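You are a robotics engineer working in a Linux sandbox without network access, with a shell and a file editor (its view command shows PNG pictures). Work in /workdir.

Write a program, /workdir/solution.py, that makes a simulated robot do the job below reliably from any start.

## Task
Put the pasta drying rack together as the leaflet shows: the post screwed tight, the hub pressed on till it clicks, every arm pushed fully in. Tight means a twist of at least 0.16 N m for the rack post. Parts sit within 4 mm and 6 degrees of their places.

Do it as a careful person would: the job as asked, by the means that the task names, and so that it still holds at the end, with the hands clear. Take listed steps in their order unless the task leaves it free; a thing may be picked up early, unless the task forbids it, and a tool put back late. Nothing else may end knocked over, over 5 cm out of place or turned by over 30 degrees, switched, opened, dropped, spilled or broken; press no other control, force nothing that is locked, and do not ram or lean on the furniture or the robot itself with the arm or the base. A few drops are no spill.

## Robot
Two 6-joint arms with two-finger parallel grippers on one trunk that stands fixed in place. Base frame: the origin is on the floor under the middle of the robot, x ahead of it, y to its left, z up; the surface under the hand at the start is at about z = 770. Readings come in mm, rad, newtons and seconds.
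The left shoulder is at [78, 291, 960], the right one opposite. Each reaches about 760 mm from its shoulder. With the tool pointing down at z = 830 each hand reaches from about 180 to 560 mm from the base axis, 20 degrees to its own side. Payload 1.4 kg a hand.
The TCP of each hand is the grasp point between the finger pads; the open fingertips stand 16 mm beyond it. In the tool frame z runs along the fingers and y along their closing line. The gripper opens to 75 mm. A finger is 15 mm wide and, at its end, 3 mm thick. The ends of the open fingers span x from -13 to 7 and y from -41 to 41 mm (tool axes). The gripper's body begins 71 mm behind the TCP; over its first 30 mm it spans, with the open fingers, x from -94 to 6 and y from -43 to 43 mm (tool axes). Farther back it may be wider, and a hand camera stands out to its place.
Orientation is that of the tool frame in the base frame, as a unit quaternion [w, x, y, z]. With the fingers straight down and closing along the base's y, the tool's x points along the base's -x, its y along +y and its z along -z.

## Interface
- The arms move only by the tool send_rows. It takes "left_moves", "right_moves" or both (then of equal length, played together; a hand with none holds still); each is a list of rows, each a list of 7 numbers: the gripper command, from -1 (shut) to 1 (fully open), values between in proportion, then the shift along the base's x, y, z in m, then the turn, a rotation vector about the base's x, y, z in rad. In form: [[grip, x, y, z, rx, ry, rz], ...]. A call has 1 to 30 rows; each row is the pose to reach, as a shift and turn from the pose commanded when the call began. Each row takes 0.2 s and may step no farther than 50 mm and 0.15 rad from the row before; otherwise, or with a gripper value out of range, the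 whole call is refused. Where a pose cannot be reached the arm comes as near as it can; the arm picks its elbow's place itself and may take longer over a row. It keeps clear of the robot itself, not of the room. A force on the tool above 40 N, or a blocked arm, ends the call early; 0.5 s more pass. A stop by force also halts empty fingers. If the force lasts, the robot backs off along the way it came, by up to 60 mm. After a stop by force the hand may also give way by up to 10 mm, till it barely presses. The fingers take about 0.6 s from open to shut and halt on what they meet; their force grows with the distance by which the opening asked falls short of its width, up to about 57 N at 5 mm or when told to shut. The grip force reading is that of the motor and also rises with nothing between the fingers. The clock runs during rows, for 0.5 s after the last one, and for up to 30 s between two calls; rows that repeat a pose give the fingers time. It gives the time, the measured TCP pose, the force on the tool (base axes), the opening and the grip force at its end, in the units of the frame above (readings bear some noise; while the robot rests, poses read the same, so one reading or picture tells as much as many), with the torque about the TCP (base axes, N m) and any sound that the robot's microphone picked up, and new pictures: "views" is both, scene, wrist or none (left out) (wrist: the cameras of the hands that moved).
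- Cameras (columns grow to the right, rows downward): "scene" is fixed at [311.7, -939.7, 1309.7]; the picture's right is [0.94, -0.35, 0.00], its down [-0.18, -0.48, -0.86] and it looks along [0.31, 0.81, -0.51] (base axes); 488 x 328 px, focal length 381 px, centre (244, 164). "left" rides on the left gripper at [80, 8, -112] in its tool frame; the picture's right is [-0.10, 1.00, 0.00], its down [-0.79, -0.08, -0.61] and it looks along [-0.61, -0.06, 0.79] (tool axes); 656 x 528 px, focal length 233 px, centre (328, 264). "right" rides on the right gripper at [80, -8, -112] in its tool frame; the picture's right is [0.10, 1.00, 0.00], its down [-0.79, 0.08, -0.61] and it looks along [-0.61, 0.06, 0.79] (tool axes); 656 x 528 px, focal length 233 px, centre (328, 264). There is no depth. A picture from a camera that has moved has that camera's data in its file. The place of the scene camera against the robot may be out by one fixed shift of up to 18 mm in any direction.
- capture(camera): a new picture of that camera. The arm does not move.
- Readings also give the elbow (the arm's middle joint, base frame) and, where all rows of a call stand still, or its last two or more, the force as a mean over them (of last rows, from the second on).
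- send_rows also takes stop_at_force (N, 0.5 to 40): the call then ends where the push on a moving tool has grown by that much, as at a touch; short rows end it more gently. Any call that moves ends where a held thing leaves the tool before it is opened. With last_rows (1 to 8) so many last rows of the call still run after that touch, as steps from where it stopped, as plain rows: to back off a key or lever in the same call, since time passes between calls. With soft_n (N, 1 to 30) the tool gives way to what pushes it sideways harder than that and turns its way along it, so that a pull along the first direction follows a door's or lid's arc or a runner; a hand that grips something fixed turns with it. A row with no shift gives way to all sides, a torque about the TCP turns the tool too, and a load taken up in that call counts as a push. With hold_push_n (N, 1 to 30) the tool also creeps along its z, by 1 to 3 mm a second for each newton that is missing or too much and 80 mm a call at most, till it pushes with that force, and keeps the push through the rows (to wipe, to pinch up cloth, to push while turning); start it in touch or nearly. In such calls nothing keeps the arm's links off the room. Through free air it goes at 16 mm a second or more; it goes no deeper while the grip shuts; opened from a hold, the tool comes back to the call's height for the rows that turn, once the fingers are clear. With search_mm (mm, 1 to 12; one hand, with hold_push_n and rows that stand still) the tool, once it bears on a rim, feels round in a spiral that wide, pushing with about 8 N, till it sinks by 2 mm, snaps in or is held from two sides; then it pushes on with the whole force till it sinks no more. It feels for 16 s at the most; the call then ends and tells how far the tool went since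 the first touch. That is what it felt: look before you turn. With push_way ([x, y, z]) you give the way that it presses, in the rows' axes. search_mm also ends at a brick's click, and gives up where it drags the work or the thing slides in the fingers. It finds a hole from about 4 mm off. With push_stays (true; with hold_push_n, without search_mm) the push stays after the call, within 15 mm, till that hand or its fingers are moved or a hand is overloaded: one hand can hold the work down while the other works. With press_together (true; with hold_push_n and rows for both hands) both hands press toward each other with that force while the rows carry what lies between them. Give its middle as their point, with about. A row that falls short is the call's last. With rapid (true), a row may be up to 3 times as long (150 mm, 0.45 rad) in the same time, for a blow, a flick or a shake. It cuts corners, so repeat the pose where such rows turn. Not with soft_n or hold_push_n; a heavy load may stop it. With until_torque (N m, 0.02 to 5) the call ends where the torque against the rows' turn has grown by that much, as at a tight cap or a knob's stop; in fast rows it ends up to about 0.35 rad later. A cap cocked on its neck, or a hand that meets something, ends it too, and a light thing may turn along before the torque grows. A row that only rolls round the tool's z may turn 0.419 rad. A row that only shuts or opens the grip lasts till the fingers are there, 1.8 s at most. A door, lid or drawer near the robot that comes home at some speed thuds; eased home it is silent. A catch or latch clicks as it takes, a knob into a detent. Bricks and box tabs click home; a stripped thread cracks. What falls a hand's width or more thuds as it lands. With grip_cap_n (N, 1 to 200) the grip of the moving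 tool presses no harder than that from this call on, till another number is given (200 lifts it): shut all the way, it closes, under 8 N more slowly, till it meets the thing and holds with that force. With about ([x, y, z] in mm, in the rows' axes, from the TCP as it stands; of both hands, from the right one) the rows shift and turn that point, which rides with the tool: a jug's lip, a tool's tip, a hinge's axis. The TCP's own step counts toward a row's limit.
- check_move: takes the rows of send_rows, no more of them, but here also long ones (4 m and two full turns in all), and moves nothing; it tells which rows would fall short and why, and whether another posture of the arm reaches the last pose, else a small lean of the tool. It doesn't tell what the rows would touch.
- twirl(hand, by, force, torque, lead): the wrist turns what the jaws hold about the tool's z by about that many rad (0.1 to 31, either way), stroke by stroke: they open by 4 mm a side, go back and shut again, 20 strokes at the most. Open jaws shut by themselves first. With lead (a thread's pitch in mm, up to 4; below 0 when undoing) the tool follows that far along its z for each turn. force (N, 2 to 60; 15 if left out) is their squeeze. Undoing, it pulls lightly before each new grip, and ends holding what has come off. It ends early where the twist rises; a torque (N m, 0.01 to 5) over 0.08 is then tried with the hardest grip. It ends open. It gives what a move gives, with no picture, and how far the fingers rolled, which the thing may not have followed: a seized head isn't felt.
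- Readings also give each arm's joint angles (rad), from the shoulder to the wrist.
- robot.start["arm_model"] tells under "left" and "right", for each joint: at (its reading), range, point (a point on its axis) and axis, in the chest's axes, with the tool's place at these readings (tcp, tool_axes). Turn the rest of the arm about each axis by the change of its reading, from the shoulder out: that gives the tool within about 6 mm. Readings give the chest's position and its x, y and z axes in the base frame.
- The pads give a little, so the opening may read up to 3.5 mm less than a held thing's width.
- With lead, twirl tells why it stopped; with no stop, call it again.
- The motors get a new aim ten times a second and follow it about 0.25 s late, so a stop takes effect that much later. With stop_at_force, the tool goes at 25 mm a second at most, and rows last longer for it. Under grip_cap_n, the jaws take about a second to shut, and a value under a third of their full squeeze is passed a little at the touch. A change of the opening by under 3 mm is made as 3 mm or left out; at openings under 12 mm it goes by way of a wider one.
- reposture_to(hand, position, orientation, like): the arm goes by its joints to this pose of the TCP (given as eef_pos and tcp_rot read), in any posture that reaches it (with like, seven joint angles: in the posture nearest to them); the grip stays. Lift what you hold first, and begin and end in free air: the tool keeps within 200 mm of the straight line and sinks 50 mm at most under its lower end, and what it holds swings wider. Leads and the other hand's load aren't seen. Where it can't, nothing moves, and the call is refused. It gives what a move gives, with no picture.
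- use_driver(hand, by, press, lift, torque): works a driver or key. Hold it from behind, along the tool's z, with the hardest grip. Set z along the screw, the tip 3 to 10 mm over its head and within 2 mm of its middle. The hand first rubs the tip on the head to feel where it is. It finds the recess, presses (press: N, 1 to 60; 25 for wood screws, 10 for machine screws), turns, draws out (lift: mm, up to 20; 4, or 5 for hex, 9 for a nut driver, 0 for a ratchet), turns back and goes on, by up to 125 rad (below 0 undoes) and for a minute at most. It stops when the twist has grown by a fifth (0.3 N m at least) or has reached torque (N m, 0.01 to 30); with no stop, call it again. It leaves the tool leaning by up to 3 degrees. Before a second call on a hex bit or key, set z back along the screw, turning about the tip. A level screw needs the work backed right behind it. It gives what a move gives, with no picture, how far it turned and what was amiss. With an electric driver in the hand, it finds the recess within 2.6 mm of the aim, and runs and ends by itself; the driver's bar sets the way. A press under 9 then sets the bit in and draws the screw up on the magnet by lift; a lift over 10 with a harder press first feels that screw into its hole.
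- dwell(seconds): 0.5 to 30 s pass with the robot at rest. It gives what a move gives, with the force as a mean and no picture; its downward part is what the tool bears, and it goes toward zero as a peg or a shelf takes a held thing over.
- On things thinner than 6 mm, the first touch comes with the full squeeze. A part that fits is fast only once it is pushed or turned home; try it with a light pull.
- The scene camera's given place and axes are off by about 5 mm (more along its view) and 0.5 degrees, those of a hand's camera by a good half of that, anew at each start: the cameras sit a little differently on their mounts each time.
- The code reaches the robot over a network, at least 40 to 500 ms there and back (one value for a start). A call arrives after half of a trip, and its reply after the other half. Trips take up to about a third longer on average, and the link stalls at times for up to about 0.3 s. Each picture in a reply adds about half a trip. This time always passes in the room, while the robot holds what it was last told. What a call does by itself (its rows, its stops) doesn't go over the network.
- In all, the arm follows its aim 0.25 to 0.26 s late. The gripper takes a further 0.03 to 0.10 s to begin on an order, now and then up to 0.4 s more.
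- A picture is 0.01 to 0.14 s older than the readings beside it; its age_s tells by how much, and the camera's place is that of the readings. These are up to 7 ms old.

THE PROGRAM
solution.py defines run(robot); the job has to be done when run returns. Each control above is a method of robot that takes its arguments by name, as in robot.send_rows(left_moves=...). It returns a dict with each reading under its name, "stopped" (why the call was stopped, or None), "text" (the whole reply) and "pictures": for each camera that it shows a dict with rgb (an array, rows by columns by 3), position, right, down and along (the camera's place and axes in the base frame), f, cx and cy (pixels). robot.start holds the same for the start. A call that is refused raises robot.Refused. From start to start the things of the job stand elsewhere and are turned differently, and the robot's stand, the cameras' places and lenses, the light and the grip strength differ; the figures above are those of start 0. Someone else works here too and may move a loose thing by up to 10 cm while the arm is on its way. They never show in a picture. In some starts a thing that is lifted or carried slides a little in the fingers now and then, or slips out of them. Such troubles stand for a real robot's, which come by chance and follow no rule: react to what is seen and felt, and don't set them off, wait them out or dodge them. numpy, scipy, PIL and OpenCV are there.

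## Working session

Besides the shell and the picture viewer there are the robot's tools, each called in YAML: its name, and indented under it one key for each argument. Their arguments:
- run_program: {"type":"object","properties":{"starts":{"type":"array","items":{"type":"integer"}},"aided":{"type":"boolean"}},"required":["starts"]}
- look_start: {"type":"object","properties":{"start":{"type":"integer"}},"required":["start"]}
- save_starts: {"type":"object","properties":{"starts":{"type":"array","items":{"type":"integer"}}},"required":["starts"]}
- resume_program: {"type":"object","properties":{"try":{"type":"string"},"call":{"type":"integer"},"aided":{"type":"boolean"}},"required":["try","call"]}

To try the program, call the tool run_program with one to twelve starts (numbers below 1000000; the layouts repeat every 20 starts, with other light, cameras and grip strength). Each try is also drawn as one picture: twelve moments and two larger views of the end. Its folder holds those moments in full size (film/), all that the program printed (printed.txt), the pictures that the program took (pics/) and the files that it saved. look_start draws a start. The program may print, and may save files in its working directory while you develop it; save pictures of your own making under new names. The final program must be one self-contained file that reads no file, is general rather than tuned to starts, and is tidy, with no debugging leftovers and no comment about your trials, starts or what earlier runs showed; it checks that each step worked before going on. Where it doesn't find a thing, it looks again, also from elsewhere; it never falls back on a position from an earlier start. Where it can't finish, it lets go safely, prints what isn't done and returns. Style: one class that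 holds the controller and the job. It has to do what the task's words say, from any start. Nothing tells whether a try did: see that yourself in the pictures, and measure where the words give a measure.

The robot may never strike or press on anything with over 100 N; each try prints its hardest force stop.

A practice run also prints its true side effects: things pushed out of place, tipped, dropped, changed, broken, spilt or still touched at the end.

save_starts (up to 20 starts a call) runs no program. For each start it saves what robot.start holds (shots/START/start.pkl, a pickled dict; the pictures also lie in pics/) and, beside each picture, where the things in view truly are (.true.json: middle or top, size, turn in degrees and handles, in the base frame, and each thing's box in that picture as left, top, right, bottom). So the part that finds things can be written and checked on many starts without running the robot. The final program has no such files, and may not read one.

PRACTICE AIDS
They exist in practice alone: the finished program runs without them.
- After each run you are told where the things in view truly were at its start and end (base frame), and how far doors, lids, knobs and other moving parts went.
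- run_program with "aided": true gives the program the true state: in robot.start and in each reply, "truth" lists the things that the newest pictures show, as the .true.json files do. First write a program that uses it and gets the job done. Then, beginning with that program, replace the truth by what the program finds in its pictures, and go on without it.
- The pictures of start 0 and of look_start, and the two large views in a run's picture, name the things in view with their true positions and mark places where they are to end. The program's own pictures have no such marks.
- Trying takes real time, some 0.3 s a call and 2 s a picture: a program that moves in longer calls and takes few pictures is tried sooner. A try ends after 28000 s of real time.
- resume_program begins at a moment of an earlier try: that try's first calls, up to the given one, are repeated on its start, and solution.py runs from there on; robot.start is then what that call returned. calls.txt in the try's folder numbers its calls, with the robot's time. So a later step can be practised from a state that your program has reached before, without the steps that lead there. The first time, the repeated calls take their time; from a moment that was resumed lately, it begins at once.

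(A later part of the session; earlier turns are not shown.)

run_program:
  starts: [25,29,31,35,17,9]

```text
start 25: the program ran to its end; ended at 703 s after 273 calls; force stops 0; side effects: none; picture: runs/036_start25/film.png
truly, at the start (base frame, mm): rack arm middle [520.0, 109.0, 793.0], turned -90.0 degrees; rack arm middle [520.0, -391.0, 793.0], turned -90.0 degrees; rack arm middle [520.0, 154.0, 793.0], turned -90.0 degrees; rack arm middle [520.0, -436.0, 793.0], turned -90.0 degrees; rack arm middle [520.0, 199.0, 793.0], turned -90.0 degrees; rack arm middle [520.0, -481.0, 793.0], turned -90.0 degrees; rack arm middle [520.0, 244.0, 793.0], turned -90.0 degrees; rack arm middle [520.0, -526.0, 793.0], turned -90.0 degrees; rack post middle [553.0, -327.0, 801.0], turned -90.0 degrees; rack hub middle [510.0, 32.0, 806.0], turned -90.0 degrees; tea towel middle [514.0, 450.0, 771.0], its own corners [[719.0, 292.0, 771.0], [721.0, 593.0, 771.0], [318.0, 602.0, 771.0], [316.0, 300.0, 771.0]], 100% lying open
truly, at the end (base frame, mm): rack arm middle [558.0, 102.0, 789.0], turned -106.0 degrees; rack arm middle [512.0, -382.0, 793.0], turned -93.0 degrees; rack arm middle [546.0, 162.0, 793.0], turned -94.0 degrees; rack arm middle [509.0, -427.0, 793.0], turned -93.0 degrees; rack arm middle [546.0, 207.0, 793.0], turned -93.0 degrees; rack arm middle [506.0, -472.0, 793.0], turned -93.0 degrees; rack arm middle [549.0, 252.0, 793.0], turned -93.0 degrees; rack arm middle [504.0, -517.0, 793.0], turned -93.0 degrees; rack post middle [387.0, 118.0, 904.0], turned 54.0 degrees; rack hub middle [425.0, 74.0, 826.0], turned 86.0 degrees; tea towel middle [514.0, 450.0, 771.0], its own corners [[719.0, 292.0, 771.0], [721.0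, 593.0, 771.0], [318.0, 602.0, 771.0], [316.0, 300.0, 771.0]], 100% lying open; pasta rack foot middle [395.0, 117.0, 793.0], turned 31.0 degrees; green work board middle [576.0, -135.0, 783.0], turned -93.0 degrees
! fetch right post at [550 -326 802] axis [1 0 0] tool z [0.24 0 -0.97] grip [0 0 115]
!  [36] t=106.0 send_rows stopped in row 2 (right hand): the arm was blocked ['stopped in row 2 (right hand): the arm was blocked; the commanded pose is now the measur
! fetch right hub at [512 33 800] axis [0 0 1] tool z [0.45 0.33 -0.83] grip [0 0 47]
!  [155] t=389.5 send_rows None ['heard: thud']
! let go of hub at row 12 share 0.81 tool [499 -151 1101] gap 0.0
Setback: let go on purpose.
! fetch right hub at [479 -91 819] axis [0.01 -0.02 1] tool z [0.6 0.3 -0.74] grip [0 0 47]
Setback: the hub is not seen where it should be.
Setback: the foot is not seen where it should be.
Not fitted: hub, arm 1, arm 2, arm 3, arm 4, arm 5, arm 6, arm 7, arm 8.

start 29: the program ran to its end; ended at 462 s after 199 calls; force stops 2, the hardest at 40 N; side effects: none; picture: runs/036_start29/film.png
truly, at the start (base frame, mm): rack arm middle [520.0, 109.0, 793.0], turned -90.0 degrees; rack arm middle [520.0, -391.0, 793.0], turned -90.0 degrees; rack arm middle [520.0, 154.0, 793.0], turned -90.0 degrees; rack arm middle [520.0, -436.0, 793.0], turned -90.0 degrees; rack arm middle [520.0, 199.0, 793.0], turned -90.0 degrees; rack arm middle [520.0, -481.0, 793.0], turned -90.0 degrees; rack arm middle [520.0, 244.0, 793.0], turned -90.0 degrees; rack arm middle [520.0, -526.0, 793.0], turned -90.0 degrees; rack post middle [553.0, -327.0, 801.0], turned -90.0 degrees; rack hub middle [510.0, 32.0, 806.0], turned -90.0 degrees; tea towel middle [514.0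, 450.0, 771.0], its own corners [[719.0, 292.0, 771.0], [721.0, 593.0, 771.0], [318.0, 602.0, 771.0], [316.0, 300.0, 771.0]], 100% lying open
truly, at the end (base frame, mm): rack arm middle [525.0, 111.0, 793.0], turned -90.0 degrees; rack arm middle [525.0, -389.0, 793.0], turned -90.0 degrees; rack arm middle [524.0, 156.0, 793.0], turned -90.0 degrees; rack arm middle [525.0, -434.0, 793.0], turned -90.0 degrees; rack arm middle [524.0, 201.0, 793.0], turned -90.0 degrees; rack arm middle [525.0, -479.0, 793.0], turned -90.0 degrees; rack arm middle [524.0, 246.0, 793.0], turned -90.0 degrees; rack arm middle [525.0, -524.0, 793.0], turned -90.0 degrees; rack post middle [532.0, -245.0, 793.0], turned -89.0 degrees; rack hub middle [515.0, 34.0, 806.0], turned -90.0 degrees; tea towel middle [514.0, 450.0, 771.0], its own corners [[719.0, 292.0, 771.0], [721.0, 593.0, 771.0], [318.0, 602.0, 771.0], [316.0, 300.0, 771.0]], 100% lying open; green work board middle [575.0, -138.0, 783.0], turned -90.0 degrees
ht post at [549 -326 801] axis [1 -0.01 -0.01] tool z [0.24 0 -0.97] grip [0 0 115]
!  [53] t=148.5 send_rows stopped in row 2 (right hand): the arm was blocked ['stopped in row 2 (right hand): the arm was blocked (hand on something outside); the comm
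!  [65] t=168.5 send_rows stopped in row 2 (right hand): the force on the to ['stopped in row 2 (right hand): the force on the tool passed its limit at 40 N (the readi
!  [77] t=188.6 send_rows stopped in row 2 (right hand): the arm was blocked ['stopped in row 2 (right hand): the arm was blocked (hand on something outside); the comm
!  [85] t=204.5 send_rows stopped in row 7 (right hand): the force on the to ['stopped in row 7 (right hand): the force on the tool passed its limit at 40 N (the readi
Setback: stopped in row 7 (right hand): the force on the tool passed its limit at 40 N (the readings are from after the stop); the commanded pose is now the measured one.
!  [101] t=248.4 send_rows stopped in row 2 (right hand): the arm was blocked ['stopped in row 2 (right hand): the arm was blocked (hand on something outside); the comm
Setback: the foot is not seen where it should be.
!  [135] t=335.4 send_rows stopped in row 2 (right hand): the arm was blocked ['stopped in row 2 (right hand): the arm was blocked (hand on something outside); the comm
!  [143] t=350.6 send_rows stopped in row 2 (right hand): the arm was blocked ['stopped in row 2 (right hand): the arm was blocked (hand on something outside); the comm
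!  [151] t=365.8 send_rows stopped in row 2 (right hand): the arm was blocked ['stopped in row 2 (right hand): the arm was blocked (hand on something outside); the comm
!  [159] t=381.0 send_rows stopped in row 2 (right hand): the arm was blocked ['stopped in row 2 (right hand): the arm was blocked (hand on something outside); the comm
!  [169] t=398.6 send_rows stopped in row 2 (right hand): the arm was blocked ['stopped in row 2 (right hand): the arm was blocked (hand on something outside); the comm
!  [179] t=416.3 send_rows stopped in row 2 (right hand): the arm was blocked ['stopped in row 2 (right hand): the arm was blocked (hand on something outside); the comm
!  [190] t=435.4 send_rows stopped in row 2 (right hand): the arm was blocked ['stopped in row 2 (right hand): the arm was blocked (hand on something outside); the comm
Setback: the post does not go into its seat.
! put down post at [529 -250 797] axis [1 0 0]
Not fitted: post, hub, arm 1, arm 2, arm 3, arm 4, arm 5, arm 6, arm 7, arm 8.

start 31: the program ran to its end; ended at 529 s after 197 calls; force stops 0; side effects: none; picture: runs/036_start31/film.png
truly, at the start (base frame, mm): rack arm middle [520.0, 109.0, 793.0], turned -90.0 degrees; rack arm middle [520.0, -391.0, 793.0], turned -90.0 degrees; rack arm middle [520.0, 154.0, 793.0], turned -90.0 degrees; rack arm middle [520.0, -436.0, 793.0], turned -90.0 degrees; rack arm middle [520.0, 199.0, 793.0], turned -90.0 degrees; rack arm middle [520.0, -481.0, 793.0], turned -90.0 degrees; rack arm middle [520.0, 244.0, 793.0], turned -90.0 degrees; rack arm middle [520.0, -526.0, 793.0], turned -90.0 degrees; rack post middle [553.0, -327.0, 801.0], turned -90.0 degrees; rack hub middle [510.0, 32.0, 806.0], turned -90.0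 degrees; tea towel middle [514.0, 450.0, 771.0], its own corners [[719.0, 292.0, 771.0], [721.0, 593.0, 771.0], [318.0, 602.0, 771.0], [316.0, 300.0, 771.0]], 100% lying open
truly, at the end (base frame, mm): rack arm middle [520.0, 110.0, 793.0], turned -90.0 degrees; rack arm middle [520.0, -390.0, 793.0], turned -90.0 degrees; rack arm middle [520.0, 155.0, 793.0], turned -90.0 degrees; rack arm middle [520.0, -435.0, 793.0], turned -90.0 degrees; rack arm middle [520.0, 200.0, 793.0], turned -90.0 degrees; rack arm middle [520.0, -480.0, 793.0], turned -90.0 degrees; rack arm middle [520.0, 245.0, 793.0], turned -90.0 degrees; rack arm middle [520.0, -525.0, 793.0], turned -90.0 degrees; rack post middle [494.0, -148.0, 907.0], turned -133.0 degrees; rack hub middle [494.0, -148.0, 1027.0], turned -87.0 degrees; tea towel middle [514.0, 450.0, 771.0], its own corners [[719.0, 292.0, 771.0], [721.0, 593.0, 771.0], [318.0, 602.0, 771.0], [316.0, 300.0, 771.0]], 100% lying open; pasta rack foot middle [494.0, -148.0, 796.0], turned -157.0 degrees; green work board middle [570.0, -140.0, 783.0], turned -90.0 degrees
! fetch right post at [550 -327 801] axis [1 0 0] tool z [0 0 -1] grip [0 0 88]
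! fetch right hub at [512 32 799] axis [0 0 1] tool z [0.45 0.33 -0.83] grip [0 0 47]
! let go of hub at row 3 share 0.26 tool [468 2 1035] gap 0.0
Setback: let go on purpose.
! fetch right hub at [505 26 799] axis [-0.01 0.01 1] tool z [0.54 0.16 -0.83] grip [0 0 47]
Not fitted: arm 1, arm 2, arm 3, arm 4, arm 5, arm 6, arm 7, arm 8.

start 35: the program ran to its end; ended at 650 s after 216 calls; force stops 0; side effects: none; picture: runs/036_start35/film.png
truly, at the start (base frame, mm): rack arm middle [520.0, 109.0, 793.0], turned -90.0 degrees; rack arm middle [520.0, -391.0, 793.0], turned -90.0 degrees; rack arm middle [520.0, 154.0, 793.0], turned -90.0 degrees; rack arm middle [520.0, -436.0, 793.0], turned -90.0 degrees; rack arm middle [520.0, 199.0, 793.0], turned -90.0 degrees; rack arm middle [520.0, -481.0, 793.0], turned -90.0 degrees; rack arm middle [520.0, 244.0, 793.0], turned -90.0 degrees; rack arm middle [520.0, -526.0, 793.0], turned -90.0 degrees; rack post middle [553.0, -327.0, 801.0], turned -90.0 degrees; rack hub middle [510.0, 32.0, 806.0], turned -90.0 degrees; tea towel middle [514.0, 450.0, 771.0], its own corners [[719.0, 292.0, 771.0], [722.0, 593.0, 771.0], [319.0, 602.0, 771.0], [316.0, 300.0, 771.0]], 100% lying open
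truly, at the end (base frame, mm): rack arm middle [520.0, 110.0, 793.0], turned -90.0 degrees; rack arm middle [520.0, -390.0, 793.0], turned -90.0 degrees; rack arm middle [520.0, 155.0, 793.0], turned -90.0 degrees; rack arm middle [520.0, -435.0, 793.0], turned -90.0 degrees; rack arm middle [520.0, 200.0, 793.0], turned -90.0 degrees; rack arm middle [520.0, -480.0, 793.0], turned -90.0 degrees; rack arm middle [520.0, 245.0, 793.0], turned -90.0 degrees; rack arm middle [520.0, -525.0, 793.0], turned -90.0 degrees; rack post middle [498.0, -156.0, 907.0], turned -130.0 degrees; rack hub middle [281.0, -56.0, 797.0], turned -38.0 degrees; tea towel middle [514.0, 450.0, 771.0], its own corners [[719.0, 292.0, 771.0], [722.0, 593.0, 771.0], [319.0, 602.0, 771.0], [316.0, 300.0, 771.0]], 100% lying open; pasta rack foot middle [498.0, -156.0, 796.0], turned -153.0 degrees; green work board middle [570.0, -140.0, 783.0], turned -90.0 degrees
truly, parts that move: pepper mill top turns from 0 (shut) to 360 (open) degrees: -0 at the start, -0 to -0 on the way, -0 at the end
! fetch right post at [550 -327 801] axis [1 0 0] tool z [0 0 -1] grip [0 0 88]
! fetch right hub at [512 32 800] axis [0 0 1] tool z [0.45 0.33 -0.83] grip [0 0 47]
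!  [154] t=412.6 send_rows None ['heard: thud']
! let go of hub at row 14 share 0.96 tool [494 -150 1083] gap 0.0
Setback: let go on purpose.
! fetch right hub at [662 -183 803] axis [-0.01 -0.01 1] tool z [0.48 0.29 -0.83] grip [0 0 47]
Setback: the hub is not seen where it should be.
Setback: the hub has not been found.
Not fitted: hub, arm 1, arm 2, arm 3, arm 4, arm 5, arm 6, arm 7, arm 8.

start 17: the program ran to its end; ended at 509 s after 206 calls; force stops 0; side effects: none; picture: runs/036_start17/film.png
truly, at the start (base frame, mm): rack arm middle [520.0, 109.0, 793.0], turned -90.0 degrees; rack arm middle [520.0, -391.0, 793.0], turned -90.0 degrees; rack arm middle [520.0, 154.0, 793.0], turned -90.0 degrees; rack arm middle [520.0, -436.0, 793.0], turned -90.0 degrees; rack arm middle [520.0, 199.0, 793.0], turned -90.0 degrees; rack arm middle [520.0, -481.0, 793.0], turned -90.0 degrees; rack arm middle [520.0, 244.0, 793.0], turned -90.0 degrees; rack arm middle [520.0, -526.0, 793.0], turned -90.0 degrees; rack post middle [553.0, -327.0, 801.0], turned -90.0 degrees; rack hub middle [510.0, 32.0, 806.0], turned -90.0 degrees; tea towel middle [514.0, 450.0, 771.0], its own corners [[719.0, 292.0, 771.0], [721.0, 593.0, 771.0], [318.0, 602.0, 771.0], [316.0, 300.0, 771.0]], 100% lying open
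truly, at the end (base frame, mm): rack arm middle [520.0, 110.0, 793.0], turned -90.0 degrees; rack arm middle [520.0, -390.0, 793.0], turned -90.0 degrees; rack arm middle [520.0, 155.0, 793.0], turned -90.0 degrees; rack arm middle [520.0, -435.0, 793.0], turned -90.0 degrees; rack arm middle [520.0, 200.0, 793.0], turned -90.0 degrees; rack arm middle [520.0, -480.0, 793.0], turned -90.0 degrees; rack arm middle [520.0, 245.0, 793.0], turned -90.0 degrees; rack arm middle [520.0, -525.0, 793.0], turned -90.0 degrees; rack post middle [496.0, -154.0, 907.0], turned -162.0 degrees; rack hub middle [496.0, -154.0, 1027.0], turned -88.0 degrees; tea towel middle [514.0, 450.0, 771.0], its own corners [[719.0, 292.0, 771.0], [721.0, 593.0, 771.0], [318.0, 602.0, 771.0], [316.0, 300.0, 771.0]], 100% lying open; pasta rack foot middle [496.0, -154.0, 796.0], turned 174.0 degrees; green work board middle [570.0, -140.0, 783.0], turned -90.0 degrees
! fetch right post at [550 -325 802] axis [1 0 0] tool z [0.14 0 -0.99] grip [0 0 104]
! fetch right hub at [511 33 800] axis [0 0 1] tool z [0.45 0.33 -0.83] grip [0 0 47]
!  [161] t=413.5 send_rows None ['heard: thud']
! let go of hub at row 4 share 0.3 tool [453 -11 1064] gap 0.0
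Setback: let go on purpose.
! fetch right hub at [495 23 801] axis [0 -0.01 1] tool z [0.54 0.16 -0.83] grip [0 0 47]
Not fitted: arm 1, arm 2, arm 3, arm 4, arm 5, arm 6, arm 7, arm 8.

start 9: the program ran to its end; ended at 512 s after 195 calls; force stops 0; side effects: none; picture: runs/036_start9/film.png
truly, at the start (base frame, mm): rack arm middle [520.0, 109.0, 793.0], turned -90.0 degrees; rack arm middle [520.0, -391.0, 793.0], turned -90.0 degrees; rack arm middle [520.0, 154.0, 793.0], turned -90.0 degrees; rack arm middle [520.0, -436.0, 793.0], turned -90.0 degrees; rack arm middle [520.0, 199.0, 793.0], turned -90.0 degrees; rack arm middle [520.0, -481.0, 793.0], turned -90.0 degrees; rack arm middle [520.0, 244.0, 793.0], turned -90.0 degrees; rack arm middle [520.0, -526.0, 793.0], turned -90.0 degrees; rack post middle [553.0, -327.0, 801.0], turned -90.0 degrees; rack hub middle [510.0, 32.0, 806.0], turned -90.0 degrees; tea towel middle [514.0, 450.0, 771.0], its own corners [[719.0, 292.0, 771.0], [721.0, 593.0, 771.0], [318.0, 602.0, 771.0], [316.0, 300.0, 771.0]], 100% lying open
truly, at the end (base frame, mm): rack arm middle [520.0, 110.0, 793.0], turned -90.0 degrees; rack arm middle [520.0, -390.0, 793.0], turned -90.0 degrees; rack arm middle [520.0, 155.0, 793.0], turned -90.0 degrees; rack arm middle [520.0, -435.0, 793.0], turned -90.0 degrees; rack arm middle [520.0, 200.0, 793.0], turned -90.0 degrees; rack arm middle [520.0, -480.0, 793.0], turned -90.0 degrees; rack arm middle [520.0, 245.0, 793.0], turned -90.0 degrees; rack arm middle [520.0, -525.0, 793.0], turned -90.0 degrees; rack post middle [496.0, -154.0, 907.0], turned 62.0 degrees; rack hub middle [460.0, -59.0, 820.0], turned -98.0 degrees; tea towel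 middle [514.0, 450.0, 771.0], its own corners [[719.0, 292.0, 771.0], [721.0, 593.0, 771.0], [318.0, 602.0, 771.0], [316.0, 300.0, 771.0]], 100% lying open; pasta rack foot middle [496.0, -154.0, 796.0], turned 37.0 degrees; green work board middle [570.0, -139.0, 783.0], turned -90.0 degrees
! fetch right post at [550 -326 802] axis [1 0 0] tool z [0.24 0 -0.97] grip [0 0 115]
! fetch right hub at [511 33 800] axis [0 0 1] tool z [0.45 0.33 -0.83] grip [0 0 47]
!  [170] t=441.1 send_rows None ['heard: thud']
! let go of hub at row 11 share 0.73 tool [499 -141 1087] gap 0.0
Setback: let go on purpose.
! fetch left hub at [721 -3 816] axis [-0.01 0.01 1] tool z [0.82 -0.38 -0.42] grip [0 0 47]
Setback: the hub is not seen where it should be.
! fetch right hub at [712 -197 801] axis [0 -0.01 1] tool z [0.86 0.13 -0.5] grip [0 0 47]
Setback: the hub is not seen where it should be.
Not fitted: hub, arm 1, arm 2, arm 3, arm 4, arm 5, arm 6, arm 7, arm 8.
```

```bash
cd /workdir && wc -l src/*.py && cat src/g_job.py
```

```text
  119 src/a_geo.py
  160 src/b_shapes.py
  217 src/c_vis.py
   59 src/d_arm.py
  318 src/e_ctl.py
  238 src/f_see.py
  585 src/g_job.py
    4 src/h_run.py
  142 src/z_dev.py
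 1842 total
    # ------------------------------------------------------------ picking up and joining

    def close_on(self, hand, width):
        self.set_opening(hand, 0.0)
        if abs(self.gap(hand) - width) > 3.5:
            raise RuntimeError(f"the {hand.name} fingers stand {self.gap(hand):.1f} mm apart instead of {width:.1f}")

    def grasp(self, hand, part, grip):
        """Closes the hand on the part; the grip is the tool's pose in the part."""
        def above(height):
            return shifted(self.pose(part) @ grip, Z * height)

        self.set_opening(hand, part.kind.opening)
        self.travel(hand, above(42))
        self.confirm([hand], [(part, part.kind.loose)], WIDE, [part])
        if part is self.post:
            self.check_way_round(hand)
        self.land_within(hand, above(14), -Z, (4, 4))
        self.confirm([hand], [(part, part.kind.loose / 3)], NEAR, [part])
        self.land_within(hand, above(0), -Z, (3, 3))
        self.close_on(hand, part.kind.width)
        self.attach(part, hand)

    def fetch(self, hand, part, grip):
        part.seat, part.troubles, part.misses = None, 0, part.misses + 1
        self.grasp(hand, part, grip)
        self.move(hand, shifted(self.tool(hand), Z * 40))
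        self.confirm([hand], [(part, part.kind.slip)], WIDE, [part])

    def free_room(self, part):
        """How far each cell of the plan is from the board's edge and from all that lies on it but the part."""
        free = cv2.dilate(self.board.area, np.ones((9, 9), np.uint8))
        loose = [self.balls(other) for other in self.known() if other.parent is self.board and other is not part]
        for ball in np.vstack(loose + self.board.cradles):
            cv2.circle(free, cells_of(ball[:3]).round().astype(int).tolist(), int(ball[3] / CELL) + 1, 0, -1)
        return cv2.distanceTransform(free, cv2.DIST_L2, 5) * CELL

    def resting_places(self, hand, part):
        """Poses in which the part would lie clear of all else, the handiest to take it from first."""
        kind, free, places, options = part.kind, self.free_room(part), PLAN[::6, ::6].reshape(-1, 3), []
        radius, away = kind.beads[0, 3], (places - hand.base).T
        for yaw in np.arange(0, 360, 15) * DEG:
            under = carry(lying(kind, ZERO, yaw, radius), kind.beads[:, :3])
            room = sample(free, cells_of(places[:, None] + under)).min(axis=1) - radius
            cost = np.abs(np.hypot(*away[:2]) - HANDY) + 80 * np.abs(wrap(yaw - bearing(away), kind.period)) + 6 * np.maximum(30 - room, 0)
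            options += [(cost[k], places[k], yaw) for k in np.flatnonzero(room > 8)]
        return [lying(kind, place + Z * self.level(), yaw, radius) for _, place, yaw in sorted(options, key=lambda option: option[0])]

    def put_down(self, hand):
        """Lays the held part on the handiest free spot of the board that this grip allows."""
        part, room = self.held(hand), self.clearance(hand)
        for pose in self.resting_places(hand, part):
            goal = pose @ inverse(part.local)
            goal = shifted(goal, Z * max(0.0, self.level() - carry(goal, fingertips(part.kind.opening))[:, 2].min()))
            if goal[2, 2] < 0.1 and room(shifted(goal, Z * 10)) > 5 and self.can_reach(hand, goal, shifted(goal, Z * 40)):
                self.travel(hand, shifted(goal, Z * 40))
                self.land_within(hand, goal, -Z, (15, 3))
                self.set_opening(hand, part.kind.opening)
                self.attach(part, self.board)
                self.move(hand, shifted(self.tool(hand), Z * 45))
                return
        raise RuntimeError(f"there is no place to lay the {part.name} down")

    def mouth(self, seat):
        return self.pose(self.owner(seat)) @ seat.mouth

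    def owner(self, seat):
        return self.foot if seat is STUD else self.post if seat is TENON else self.hub

    def depth(self, part):
        return -carry(inverse(self.mouth(part.seat)), self.pose(part)[:3, 3])[2]

    def presenting(self, hand, local, mouth, height):
        """The tool's pose that puts a part, held in that way, on the mouth's axis and so far before it."""
        axes = tool_frame(ZERO, bearing(mouth[:3, 3] - hand.base), 45 * DEG)[:3, :3]
        axes = turn_onto(axes @ local[:3, 2], mouth[:3, 2]) @ axes
        return frame(carry(mouth, Z * height) - axes @ local[:3, 3], axes)

    def can_take(self, hand, part, grip):
        tool = self.pose(part) @ grip
        room = self.clearance(hand, [part, self.other(hand)], part.kind.opening, self.floor(tool[:3, 3]))
        return room(tool) > 0 and self.can_reach(hand, tool, shifted(tool, Z * 40))

    def can_bring(self, hand, part, grip):
        """Whether the hand, with that grip, reaches the part's seat; a hole is turned toward the hand for it."""
        if part in self.arms:
            mouth = frame(self.pose(self.hub)[:3, 3], turn(Z * self.toward(hand))) @ HOLES[0].mouth
        else:
            mouth = self.mouth(STUD if part is self.post else TENON)
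        return self.can_reach(hand, *[self.presenting(hand, inverse(grip), mouth, height) for height in (30, -15)])

    def rod_grip(self, part, distance, pitch, sense, roll=0):
        """A grip so far from a lying rod's origin, heading along its z (sense 1) or against it, with the fingertips just clear."""
        rolled = frame(ZERO, turn(Z * roll * DEG))
        grip = rolled @ inverse(rod_frame(ZERO, 0.0)) @ tool_frame(X * distance, 0.0 if sense > 0 else np.pi, pitch * DEG)
        tool = self.pose(part) @ grip
        lift = (self.floor(tool[:3, 3]) + 1 - carry(tool, fingertips(part.kind.opening))[:, 2].min()) / np.cos(roll * DEG)
        return shifted(grip, -rolled[:3, 0] * np.clip(lift, 4.0 * (part in self.arms or tool[2, 3] > self.level() + 27), 12.0))

    def knob_grip(self, hand, pitch, outward):
        return inverse(self.pose(self.hub)) @ self.facing(hand, carry(self.pose(self.hub), Z * KNOB_GRIP), (0, 0, pitch), outward)

    def working_grips(self, hand, part):
        """The grips with which the part is put into its seat, the best first. An arm's nose is its end farther from the hand."""
        if part is self.hub:
            return [self.knob_grip(hand, pitch, outward) for pitch in (56, 48, 40, 30) for outward in (0, -20, 20)]
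        if part is self.post:
            return [self.rod_grip(part, distance, pitch, 1) for distance, pitch in POST_GRIPS]
        if self.pose(part)[:2, 2] @ (self.middle(part) - hand.base)[:2] > 0:
            part.local = part.local @ frame(Z * ARM_LENGTH, turn(X * np.pi))
        return [self.rod_grip(part, distance, pitch, -1) for distance in (ARM_GRIP, 82, 112) for pitch in (45, 52, 38)]

    def any_grips(self, hand, part):
        if part is self.hub:
            return [self.knob_grip(hand, pitch, outward) for outward in (0, -30, 30, -60, 60) for pitch in (56, 75, 40, 25)]
        return [self.rod_grip(part, part.kind.middle[2] * share, pitch, sense, roll) for roll in (0, -15, 15, -25, 25)
                for pitch in (90, 70, 50, 30) for share in (1, 0.65, 1.35, 0.3, 1.7) for sense in (1, -1)]

    def find_grip(self, parts, working):
        """The first of the loose parts that a hand can take, with that hand and a grip; a new grip each time it is asked for."""
        for rank, part in product((0, 1), parts):
            hand = self.by_distance(self.middle(part) if part in self.arms or not working else self.centre())[rank]
            grips = (grip for grip in (self.working_grips if working else self.any_grips)(hand, part)
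                     if self.can_take(hand, part, grip) and (not working or self.can_bring(hand, part, grip)))
            grips = list(islice(grips, part.misses + 1))
            if grips:
                return hand, part, grips[part.misses % len(grips)]
        return None

    def choose(self, parts):
        """A hand, one of the loose parts and a working grip. If none lies well for that, one is laid down anew."""
        for _ in range(3):
            choice = self.find_grip(parts, True)
            if choice:
                return choice
            choice = self.find_grip(parts, False)
            if not choice:
                break
            for hand in self.hands:
                self.retire(hand)
            self.fetch(*choice)
            self.put_down(choice[0])
            choice[1].misses = 0
        for part in parts:
            part.lost = True
        raise RuntimeError(f"no hand can take the {parts[0].name} as it lies")

    def observe(self, hand, target, stances):
        """Brings a free hand to where its camera sees the target."""
        pose = self.viewpoint(hand, target, stances)
        if pose is None:
            raise RuntimeError(f"the {hand.name} hand finds no place to look from")
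        self.travel(hand, pose)

    def look_at_joint(self, part, share, widths=NEAR):
        """The (part, doubt) pairs and the other terms of a look with both cameras at a part near its seat."""
        return self.hands, [(part, share * part.kind.slip), (self.foot, share * doubt(5, 5, 0, 0, 0, 3))], widths, self.rack() + [part]

    def push(self, hand, forces):
        """Pushes the held part into its seat with each force in turn, and yields its depth after each.

        A hand that holds the rack pushes back, so that the rack doesn't tip.
        """
        part, holder = self.held(hand), self.other(hand)
        mouth, rest = self.mouth(part.seat), self.joints(holder)
        for force in forces:
            joints = self.reach(hand, self.presenting(hand, part.local, mouth, -3 - min(self.depth(part), part.seat.depth)))
            lead = self.give(hand, joints, -force * mouth[:3, 2], point=part.local[:3, 3])
            tracks = [(hand, [self.neutral(hand, joints) + hand.landing.fix + lead] * 2)]
            if holder.hold:
                tracks.append((holder, [rest + self.give(holder, rest, 0.8 * force * mouth[:3, 2])] * 2))
            pushing = self.play(*tracks, may_stop=True)
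            self.check_grip(hand)
            yield self.depth(part) - pushing * part.kind.spring * force
            if not pushing:
                return

    def check_grip(self, hand):
        if self.is_empty(hand):
            raise RuntimeError(f"the {self.held(hand).name} has left the fingers")

    def is_empty(self, hand):
        return self.gap(hand) < self.held(hand).kind.width - 4

    def ease(self, hand):
        self.relax(*[one for one in self.hands if one is hand or one.hold])

    def enter(self, hand, seat, stances=()):
        """Lines the held part up with the seat and starts it in."""
        part = self.held(hand)
        part.seat = seat

        def before(height, aside=ZERO):
            return self.presenting(hand, part.local, self.mouth(seat) @ frame(aside), height)

        for first in (True, False, False):
            if first or length(before(30)[:3, 3] - self.tool(hand)[:3, 3]) > 20:
                self.travel(hand, before(30))
                if stances and first:
                    self.observe(self.other(hand), self.mouth(seat)[:3, 3], stances)
                self.confirm(*self.look_at_joint(part, 1.0, WIDE))
            if self.is_in_seat(part):
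                return
        self.land(hand, before(16), -self.mouth(seat)[:3, 2])
        for aside in [ZERO] * 3 + [1.2 * heading(angle * DEG) for angle in (0, 180, 90, 270)]:
            way = -self.mouth(seat)[:3, 2]
            self.land(hand, before(5, aside), way)
            planned = self.tool(hand, self.reach(hand, before(5)))
            self.confirm(*self.look_at_joint(part, 0.4))
            if length(before(5)[:3, 3] - planned[:3, 3]) > 4:
                continue
            self.land(hand, before(1, aside), way, beyond=3.5)
            if any(depth > 3.5 for depth in self.push(hand, part.kind.entry)):
                return
            self.ease(hand)
            self.move(hand, before(10))
        raise RuntimeError(f"the {part.name} does not go into its seat")

    def release(self, hand):
        """Leaves the held part in its seat, and draws the hand back."""
        part = self.held(hand)
        self.ease(hand)
        self.attach(part, self.owner(part.seat))
        self.set_opening(hand, part.kind.opening + 10)
        self.withdraw(hand, 55)

    # ------------------------------------------------------------ turning the rack

    def centre(self):
        return self.pose(self.foot)[:3, 3]

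    def around(self, hold, yaw, shift=ZERO):
        return tool_frame(self.centre() + shift + Z * hold.height, yaw, hold.pitch)

    def span(self, hand, hold, shift=ZERO):
        """The yaws, in rising order, at which the hand can hold the rack."""
        room, middle, yaws = self.clearance(hand, [self.foot, self.post, self.hub]), bearing(self.centre() - hand.base), []
        for angles in (range(0, 75, 5), range(-5, -75, -5)):
            for yaw in middle + np.array(angles) * DEG:
                pose = self.around(hold, yaw, shift)
                if room(pose) < 5 or not self.can_reach(hand, pose, spare=0.25):
                    break
                yaws.append(yaw)
        if len(yaws) < 3:
            raise RuntimeError(f"the {hand.name} hand has no room to turn the rack")
        return sorted(yaws)

    def swing(self, hand, start, yaw, shift=ZERO, **wrench):
        """Swings the tool from a pose round the post till it is at the yaw, and shifts it on the way."""
        angle, arm = wrap(yaw - yaw_of(start)), (start[:3, 3] - self.centre()) * [1, 1, 0]
        arm = arm - start[:3, 1] * (arm @ start[:3, 1])
        shares = np.linspace(0, 1, int(abs(angle) / (7.4 * DEG)) + 2)[1:]
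        poses = [nudged(start, np.r_[turn(Z * angle * share) @ arm - arm + shift * share, Z * angle * share]) for share in shares]
        self.move(hand, *poses, pace=60, **wrench)

    def see_rack(self, hands):
        self.confirm(hands, [(self.foot, doubt(4, 4, 0, 0, 0, 5 * self.hub.fast))], WIDE, self.rack())

    def take_hold(self, hand, hold, yaw):
        """Closes the hand on the rack at that yaw."""
        self.set_opening(hand, 62.0)
        if not hand.hold:
            entries = [self.around(hold, one) for one in sorted(self.span(hand, hold), key=lambda one: abs(one - yaw))]
            entries = [shifted(pose, -50 * pose[:3, 2]) for pose in entries]
            self.travel(hand, next((pose for pose in entries if self.can_reach(hand, pose)), entries[0]))
            self.see_rack([hand])
            self.move(hand, self.around(hold, yaw_of(self.tool(hand))), pace=15)
        hand.hold, hand.landing = hold, None
        self.swing(hand, self.around(hold, yaw_of(self.tool(hand))), yaw)
        self.see_rack([hand])
        self.land_within(hand, self.around(hold, yaw), self.tool(hand)[:3, 2], hold.tolerance)
        self.close_on(hand, hold.width)
< truncated lines 284-290 >
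...      hold, before = hand.hold, self.tool(hand)
        wrench = dict(force=Z * hold.lift + shift / 25, torque=-Z * FOOT_TORQUE) if self.post.fast else dict(force=-Z * 1.5)
        self.swing(hand, before, yaw, shift, **wrench)
        twist = -self.twist(hand)
        self.relax(hand)
        if self.post.fast or twist > TIGHT:
            after = self.tool(hand)
            self.foot.local = nudged(self.foot.local, np.r_[after[:2, 3] - before[:2, 3], ZERO, wrap(yaw_of(after) - yaw_of(before))])
        return twist

    def let_go(self, hand):
        if hand.hold:
            self.set_opening(hand, 70.0)
            hand.hold = None
            self.withdraw(hand, 55)

    def retire(self, hand):
        self.let_go(hand)
        self.park(hand)

    def place_for_rack(self, cost):
        """The cheapest place to which the foot can slide without leaving the board or meeting anything."""
        room = self.free_room(self.foot)
        least = np.min([sample(room, cells_of(self.centre() + share * (PLAN - self.centre()))) for share in (0.3, 0.55, 0.8, 1)], axis=0)
        reaches = [np.linalg.norm(PLAN[..., :2] - hand.base[:2], axis=2) for hand in self.hands]
        total = cost(*reaches) + 5 * np.maximum(FOOT_RADIUS + 8 - least, 0)
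        return PLAN[np.unravel_index(total.argmin(), total.shape)] + Z * self.level()

    def walk(self, goal):
        """Moves the rack by turning it with the hand's middle led toward the goal, stroke by stroke."""
        hand = self.by_distance((self.centre() + goal) / 2)[0]
        for _ in range(8):
            way = goal - self.centre()
            if length(way) < 16:
                break
            self.retire(self.other(hand))
            shift = way / np.ceil(length(way) / 65)
            self.take_hold(hand, POST_HOLD, self.span(hand, POST_HOLD)[-1])
            self.stroke(hand, self.span(hand, POST_HOLD, shift)[2], shift)
        self.let_go(hand)

    # ------------------------------------------------------------ the steps of the leaflet

    def need(self, *parts):
        if any(part.lost for part in parts):
            raise RuntimeError(f"the {next(part for part in parts if part.lost).name} has not been found")

    def carrier(self, part):
        """The hand that holds the part; if none does yet, one fetches it."""
        if part.parent is self.board:
            hand, _, grip = self.choose([part])
            self.retire(self.other(hand))
            self.fetch(hand, part, grip)
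        return part.parent

    def stand_post(self):
        self.need(self.foot, self.post)
        hand = self.carrier(self.post)
        self.enter(hand, STUD, STUD_STANCES)
        self.ease(hand)
        self.confirm(*self.look_at_joint(self.post, 0.4))
        if not self.is_in_seat(self.post):
            raise RuntimeError("the post has not gone onto the stud")
        self.post.parent, self.post.local = self.foot, STUD.mouth @ frame(-Z * THREAD_START)
        self.set_opening(hand, 34.0)
        hand.hold = POST_HOLD

    def screw_post(self):
        """The strokes lead the foot back from where it creeps. That feigns a twist, so the last ones go without."""
        self.need(self.foot)
        hand = self.by_distance(self.centre())[0]
        place = self.centre() + 10 * heading(bearing(hand.base - self.centre()))
        self.retire(self.other(hand))
        for _ in range(24):
            yaws = self.span(hand, POST_HOLD)
            self.take_hold(hand, POST_HOLD, yaws[-1])
            nearly_down = self.depth(self.post) > STUD.depth - 1
            twist = self.stroke(hand, yaws[1], ZERO if nearly_down else np.clip(place - self.centre(), -10, 10))
            self.post.local = frame(Z * max(POST_SEAT, self.post.local[2, 3] - 0.4))
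            if nearly_down and twist > TIGHT:
                break
        else:
            raise RuntimeError("the post does not tighten")
        self.set_opening(hand, 62.0)
        self.swing(hand, self.tool(hand), yaws[-1])
        self.observe(self.other(hand), self.mouth(STUD)[:3, 3], STUD_STANCES)
        self.confirm([self.other(hand)], [(self.foot, doubt(5, 5)), (self.post, doubt(z=2))], WIDE)
        if self.depth(self.post) < STUD.depth - 1.5:
            raise RuntimeError("the post is not yet down on the foot")
        self.post.local, self.post.fast = frame(Z * POST_SEAT), True

    def seat_hub(self):
        """The hub takes a firm push, which an arm can give only near its shoulder, so the rack is first brought there."""
        self.need(self.foot, self.hub)
        if self.hub.parent is self.board:
            self.walk(self.place_for_rack(lambda *reaches: np.abs(np.minimum(*reaches) - PRESS_REACH) + 0.3 * np.maximum(*reaches)))
        hand = self.carrier(self.hub)
        self.enter(hand, TENON, TENON_STANCES)
        self.press_hub(hand)

    def press_hub(self, hand):
        self.heard = ""
        for _ in self.push(hand, np.arange(6, 33, 2)):
            if self.heard:
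                break
        self.release(hand)
        self.hub.local = frame(Z * self.hub.local[2, 3], turn(Z * bearing(self.hub.local[:3, 0])))
        self.confirm(self.hands, [(self.hub, doubt(0, 0, 2, 0, 0, 3)), (self.foot, doubt(3, 3))], WIDE, self.rack())
        if not self.heard or self.depth(self.hub) < TENON.depth - 1.5:
            raise RuntimeError("the hub has not clicked home")
        self.hub.local[2, 3], self.hub.fast = POST_SHOULDER, True

    def press_hub_again(self):
        """Presses a hub that is on the tenon but not home, with the steepest grip that the hand has there."""
        self.need(self.foot)
        hand = self.by_distance(self.centre())[0]
        yaw = bearing(self.centre() - hand.base)
        holds = [Record(**{**vars(KNOB_HOLD), "pitch": pitch * DEG}) for pitch in range(66, 30, -3)]
        self.observe(self.other(hand), self.mouth(TENON)[:3, 3], TENON_STANCES)
        self.take_hold(hand, KNOB_HOLD, yaw)
        self.take_hold(hand, next((hold for hold in holds if self.can_reach(hand, self.around(hold, yaw))), KNOB_HOLD), yaw)
        hand.hold, hand.landing = None, Record(fix=np.zeros(6))
        self.attach(self.hub, hand)
        self.press_hub(hand)

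    def place_rack(self):
        """Brings the rack to where both hands reach it well, and where its arms won't hang over the loose ones."""
        self.need(self.foot)
        lying = [self.middle(arm) for arm in self.arms if not arm.lost]
        nearest = np.min([np.linalg.norm(PLAN[..., :2] - place[:2], axis=2) for place in lying], axis=0, initial=1000)
        goal = self.place_for_rack(lambda *reaches: np.maximum(*reaches) + 2 * np.maximum(WORK_REACH - np.minimum(*reaches), 0)
                                   + np.maximum(HUB_FLAT + ARM_LENGTH - ARM_DEPTH - nearest, 0))
        self.walk(goal)
        self.work_place = goal

    def toward(self, hand):
        """The direction from the rack in which the hand works at the hub."""
        return bearing(hand.base - self.centre()) - hand.side * OUTWARD

    def open_holes(self):
        """The holes that may be filled next: one cross is finished before the other is begun."""
        filled = [arm.seat for arm in self.arms if arm.parent is self.hub]
        free = [hole for hole in HOLES if hole not in filled]
        return [hole for hole in free if filled and hole.cross == filled[0].cross] or free

    def bring_hole(self, hand, holes):
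        """Has the other hand turn the rack till one of the holes faces this hand, and keep hold of it."""
        def ahead(hole):
            return (bearing(self.mouth(hole)[:3, 2]) - self.toward(hand) + 15 * DEG) % (2 * np.pi) - 15 * DEG

        holder = self.other(hand)
        self.retire(hand)
        for _ in range(8):
            hole, yaws = min(holes, key=ahead), self.span(holder, KNOB_HOLD)
            steady = np.clip(wrap(self.toward(holder) + np.pi), yaws[0], yaws[-1])
            if ahead(hole) > 9 * DEG:
                self.take_hold(holder, KNOB_HOLD, min(steady + ahead(hole), yaws[-1]))
                shift = np.clip(self.work_place - self.centre(), -12, 12)
                self.stroke(holder, max(yaw_of(self.tool(holder)) - ahead(hole), yaws[0]), shift)
                self.see_rack([holder])
            elif holder.hold and holder.opening == 0 and abs(yaw_of(self.tool(holder)) - steady) < 12 * DEG:
                return hole
            else:
                self.take_hold(holder, KNOB_HOLD, steady)
                self.relax(holder)
        raise RuntimeError("the rack does not turn as it should")

    def choose_arm(self):
        """The nearer to the rack an arm lies, the sooner it is taken, before fitted arms hang over it."""
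        arms = [arm for arm in self.arms if arm.parent is self.board and not arm.lost]
        if not arms:
            raise RuntimeError("an arm has not been found")
        return self.choose(sorted(arms, key=lambda arm: level_distance(self.middle(arm), self.centre())
                                  + 200 * bool(self.by_distance(self.middle(arm))[0].hold)))

    def fit_arm(self):
        self.need(self.foot)
        arm = next((arm for arm in self.arms if arm.parent in self.hands), None)
        hand, arm, grip = (arm.parent, arm, None) if arm else self.choose_arm()
        hole = self.bring_hole(hand, self.open_holes())
        if arm.parent is self.board:
            self.fetch(hand, arm, grip)
        self.enter(hand, hole)
        self.push_arm(hand)

    def push_arm(self, hand):
        arm, last = self.held(hand), 0.0
        for force, depth in zip(ARM_FORCES, self.push(hand, ARM_FORCES)):
            if force >= 11 and ARM_DEPTH - 3.3 < depth < last + 0.3:
                arm.pushes += 1
                break
            last = depth
        self.release(hand)
        self.confirm(self.hands, [(arm, doubt(2, 1, 2, 1, 1.5)), (self.foot, doubt(3, 3, 0, 0, 0, 2))], WIDE, self.rack())
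        arm.fast = self.looks_home(arm)
        if not arm.fast:
            raise RuntimeError(f"the {arm.name} is not fully in")

    def looks_home(self, arm):
        """A picture may be a few mm out, so it is given more leeway for each push that has met the end of the hole."""
        return self.depth(arm) > ARM_DEPTH - 1 - 1.5 * arm.pushes

    def push_arm_again(self):
        self.need(self.foot)
        arm = next(arm for arm in self.arms if arm.parent is self.hub and not arm.fast)
        hand = min(self.hands, key=lambda hand: (bearing(self.mouth(arm.seat)[:3, 2]) - self.toward(hand) + 15 * DEG) % (2 * np.pi))
        self.bring_hole(hand, [arm.seat])
        self.grasp(hand, arm, self.rod_grip(arm, ARM_GRIP, 45, -1))
        self.push_arm(hand)

    def inspect(self):
        """Lets go of the finished rack and checks every arm once more with both cameras."""
        for hand in self.hands:
            self.let_go(hand)
        for hand in self.hands:
            self.observe(hand, self.mouth(TENON)[:3, 3], RACK_STANCES)
        self.see_rack(self.hands)
        unseen = self.look(self.hands, [(self.foot, doubt(1, 1, 0, 0, 0, 1))] + [(arm, doubt(1, 1, 2, 1, 1)) for arm in self.arms])
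        for arm in self.arms:
            arm.fast = arm in unseen or self.looks_home(arm)
        self.inspected = all(arm.fast for arm in self.arms)

    # ------------------------------------------------------------ the whole job

    def next_step(self):
        if self.board.area is None:
            return self.survey
        if not self.post.fast:
            return self.screw_post if self.post.parent is self.foot else self.stand_post
        if not self.hub.fast:
            return self.press_hub_again if self.hub.parent is self.post else self.seat_hub
        if self.work_place is None:
            return self.place_rack
        if any(arm.parent is self.hub and not arm.fast for arm in self.arms):
            return self.push_arm_again
        if not all(arm.fast for arm in self.arms):
            return self.fit_arm
        return None if self.inspected else self.inspect

    def recover(self, keep=True):
        """After a setback: takes both hands off the work, and looks for what has been lost."""
        for hand in self.hands:
            part = self.held(hand)
            if part and self.is_empty(hand):
                self.attach(part, self.board)
                part.lost = True
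                self.set_opening(hand, part.kind.opening)
                self.withdraw(hand, 55)
            elif part and part.seat and self.is_in_seat(part):
                self.release(hand)
        for hand in sorted(self.hands, key=lambda hand: bool(hand.hold)):
            part = self.held(hand)
            if part:
                part.troubles += 1
                if part.troubles > 2 or not keep:
                    self.put_down(hand)
            elif not hand.hold:
                self.set_opening(hand, max(hand.opening, self.gap(hand) + 20 * (hand.opening == 0), 38.0))
            self.retire(hand)
        if keep:
            for part in self.parts:
                if part.lost and part.seat:
                    self.look_in_seat(part)
            self.search()

    def look_in_seat(self, part):
        """A part that was lost on the way to its seat may have fallen into it."""
        seat, last = part.seat, part.local
        hand = self.by_distance(self.centre())[0]
        self.observe(hand, self.mouth(seat)[:3, 3], RACK_STANCES)
        self.see_rack([hand])
        self.attach(part, self.owner(seat))
        part.local = seat.mouth @ frame(-Z * 0.7 * seat.depth, turn(Z * bearing(seat.mouth[:3, :3].T @ part.local[:3, 0])))
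        part.lost = False
        if self.look([hand], [(part, part.kind.slip)], WIDE, self.rack(), LIKELY) or not self.is_in_seat(part):
            part.parent, part.local, part.lost, part.seat = self.board, last, True, None
        self.park(hand)

    def is_in_seat(self, part):
        x, y, z = carry(inverse(self.mouth(part.seat)), self.pose(part)[:3, 3])
        return np.hypot(x, y) < 6 and -30 < z < -3.5

    def run(self):
        setbacks, shaken = 0, False
        while self.next_step() and setbacks < MOST_SETBACKS:
            try:
                if shaken:
                    shaken = False
                    self.recover()
                self.next_step()()
            except (RuntimeError, self.robot.Refused) as trouble:
                print(f"Setback: {trouble}.")
                setbacks, shaken = setbacks + 1, True
        self.finish()

    def finish(self):
        """Leaves both hands empty and clear, and tells how far the job has come."""
        for _ in range(3):
            try:
                self.recover(keep=False)
                break
            except (RuntimeError, self.robot.Refused) as trouble:
                print(f"Setback while letting go: {trouble}.")
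        undone = [part.name for part in self.parts[1:] if not part.fast]
        print("Not fitted: " + ", ".join(undone) + "." if undone else "The rack is put together.")
```

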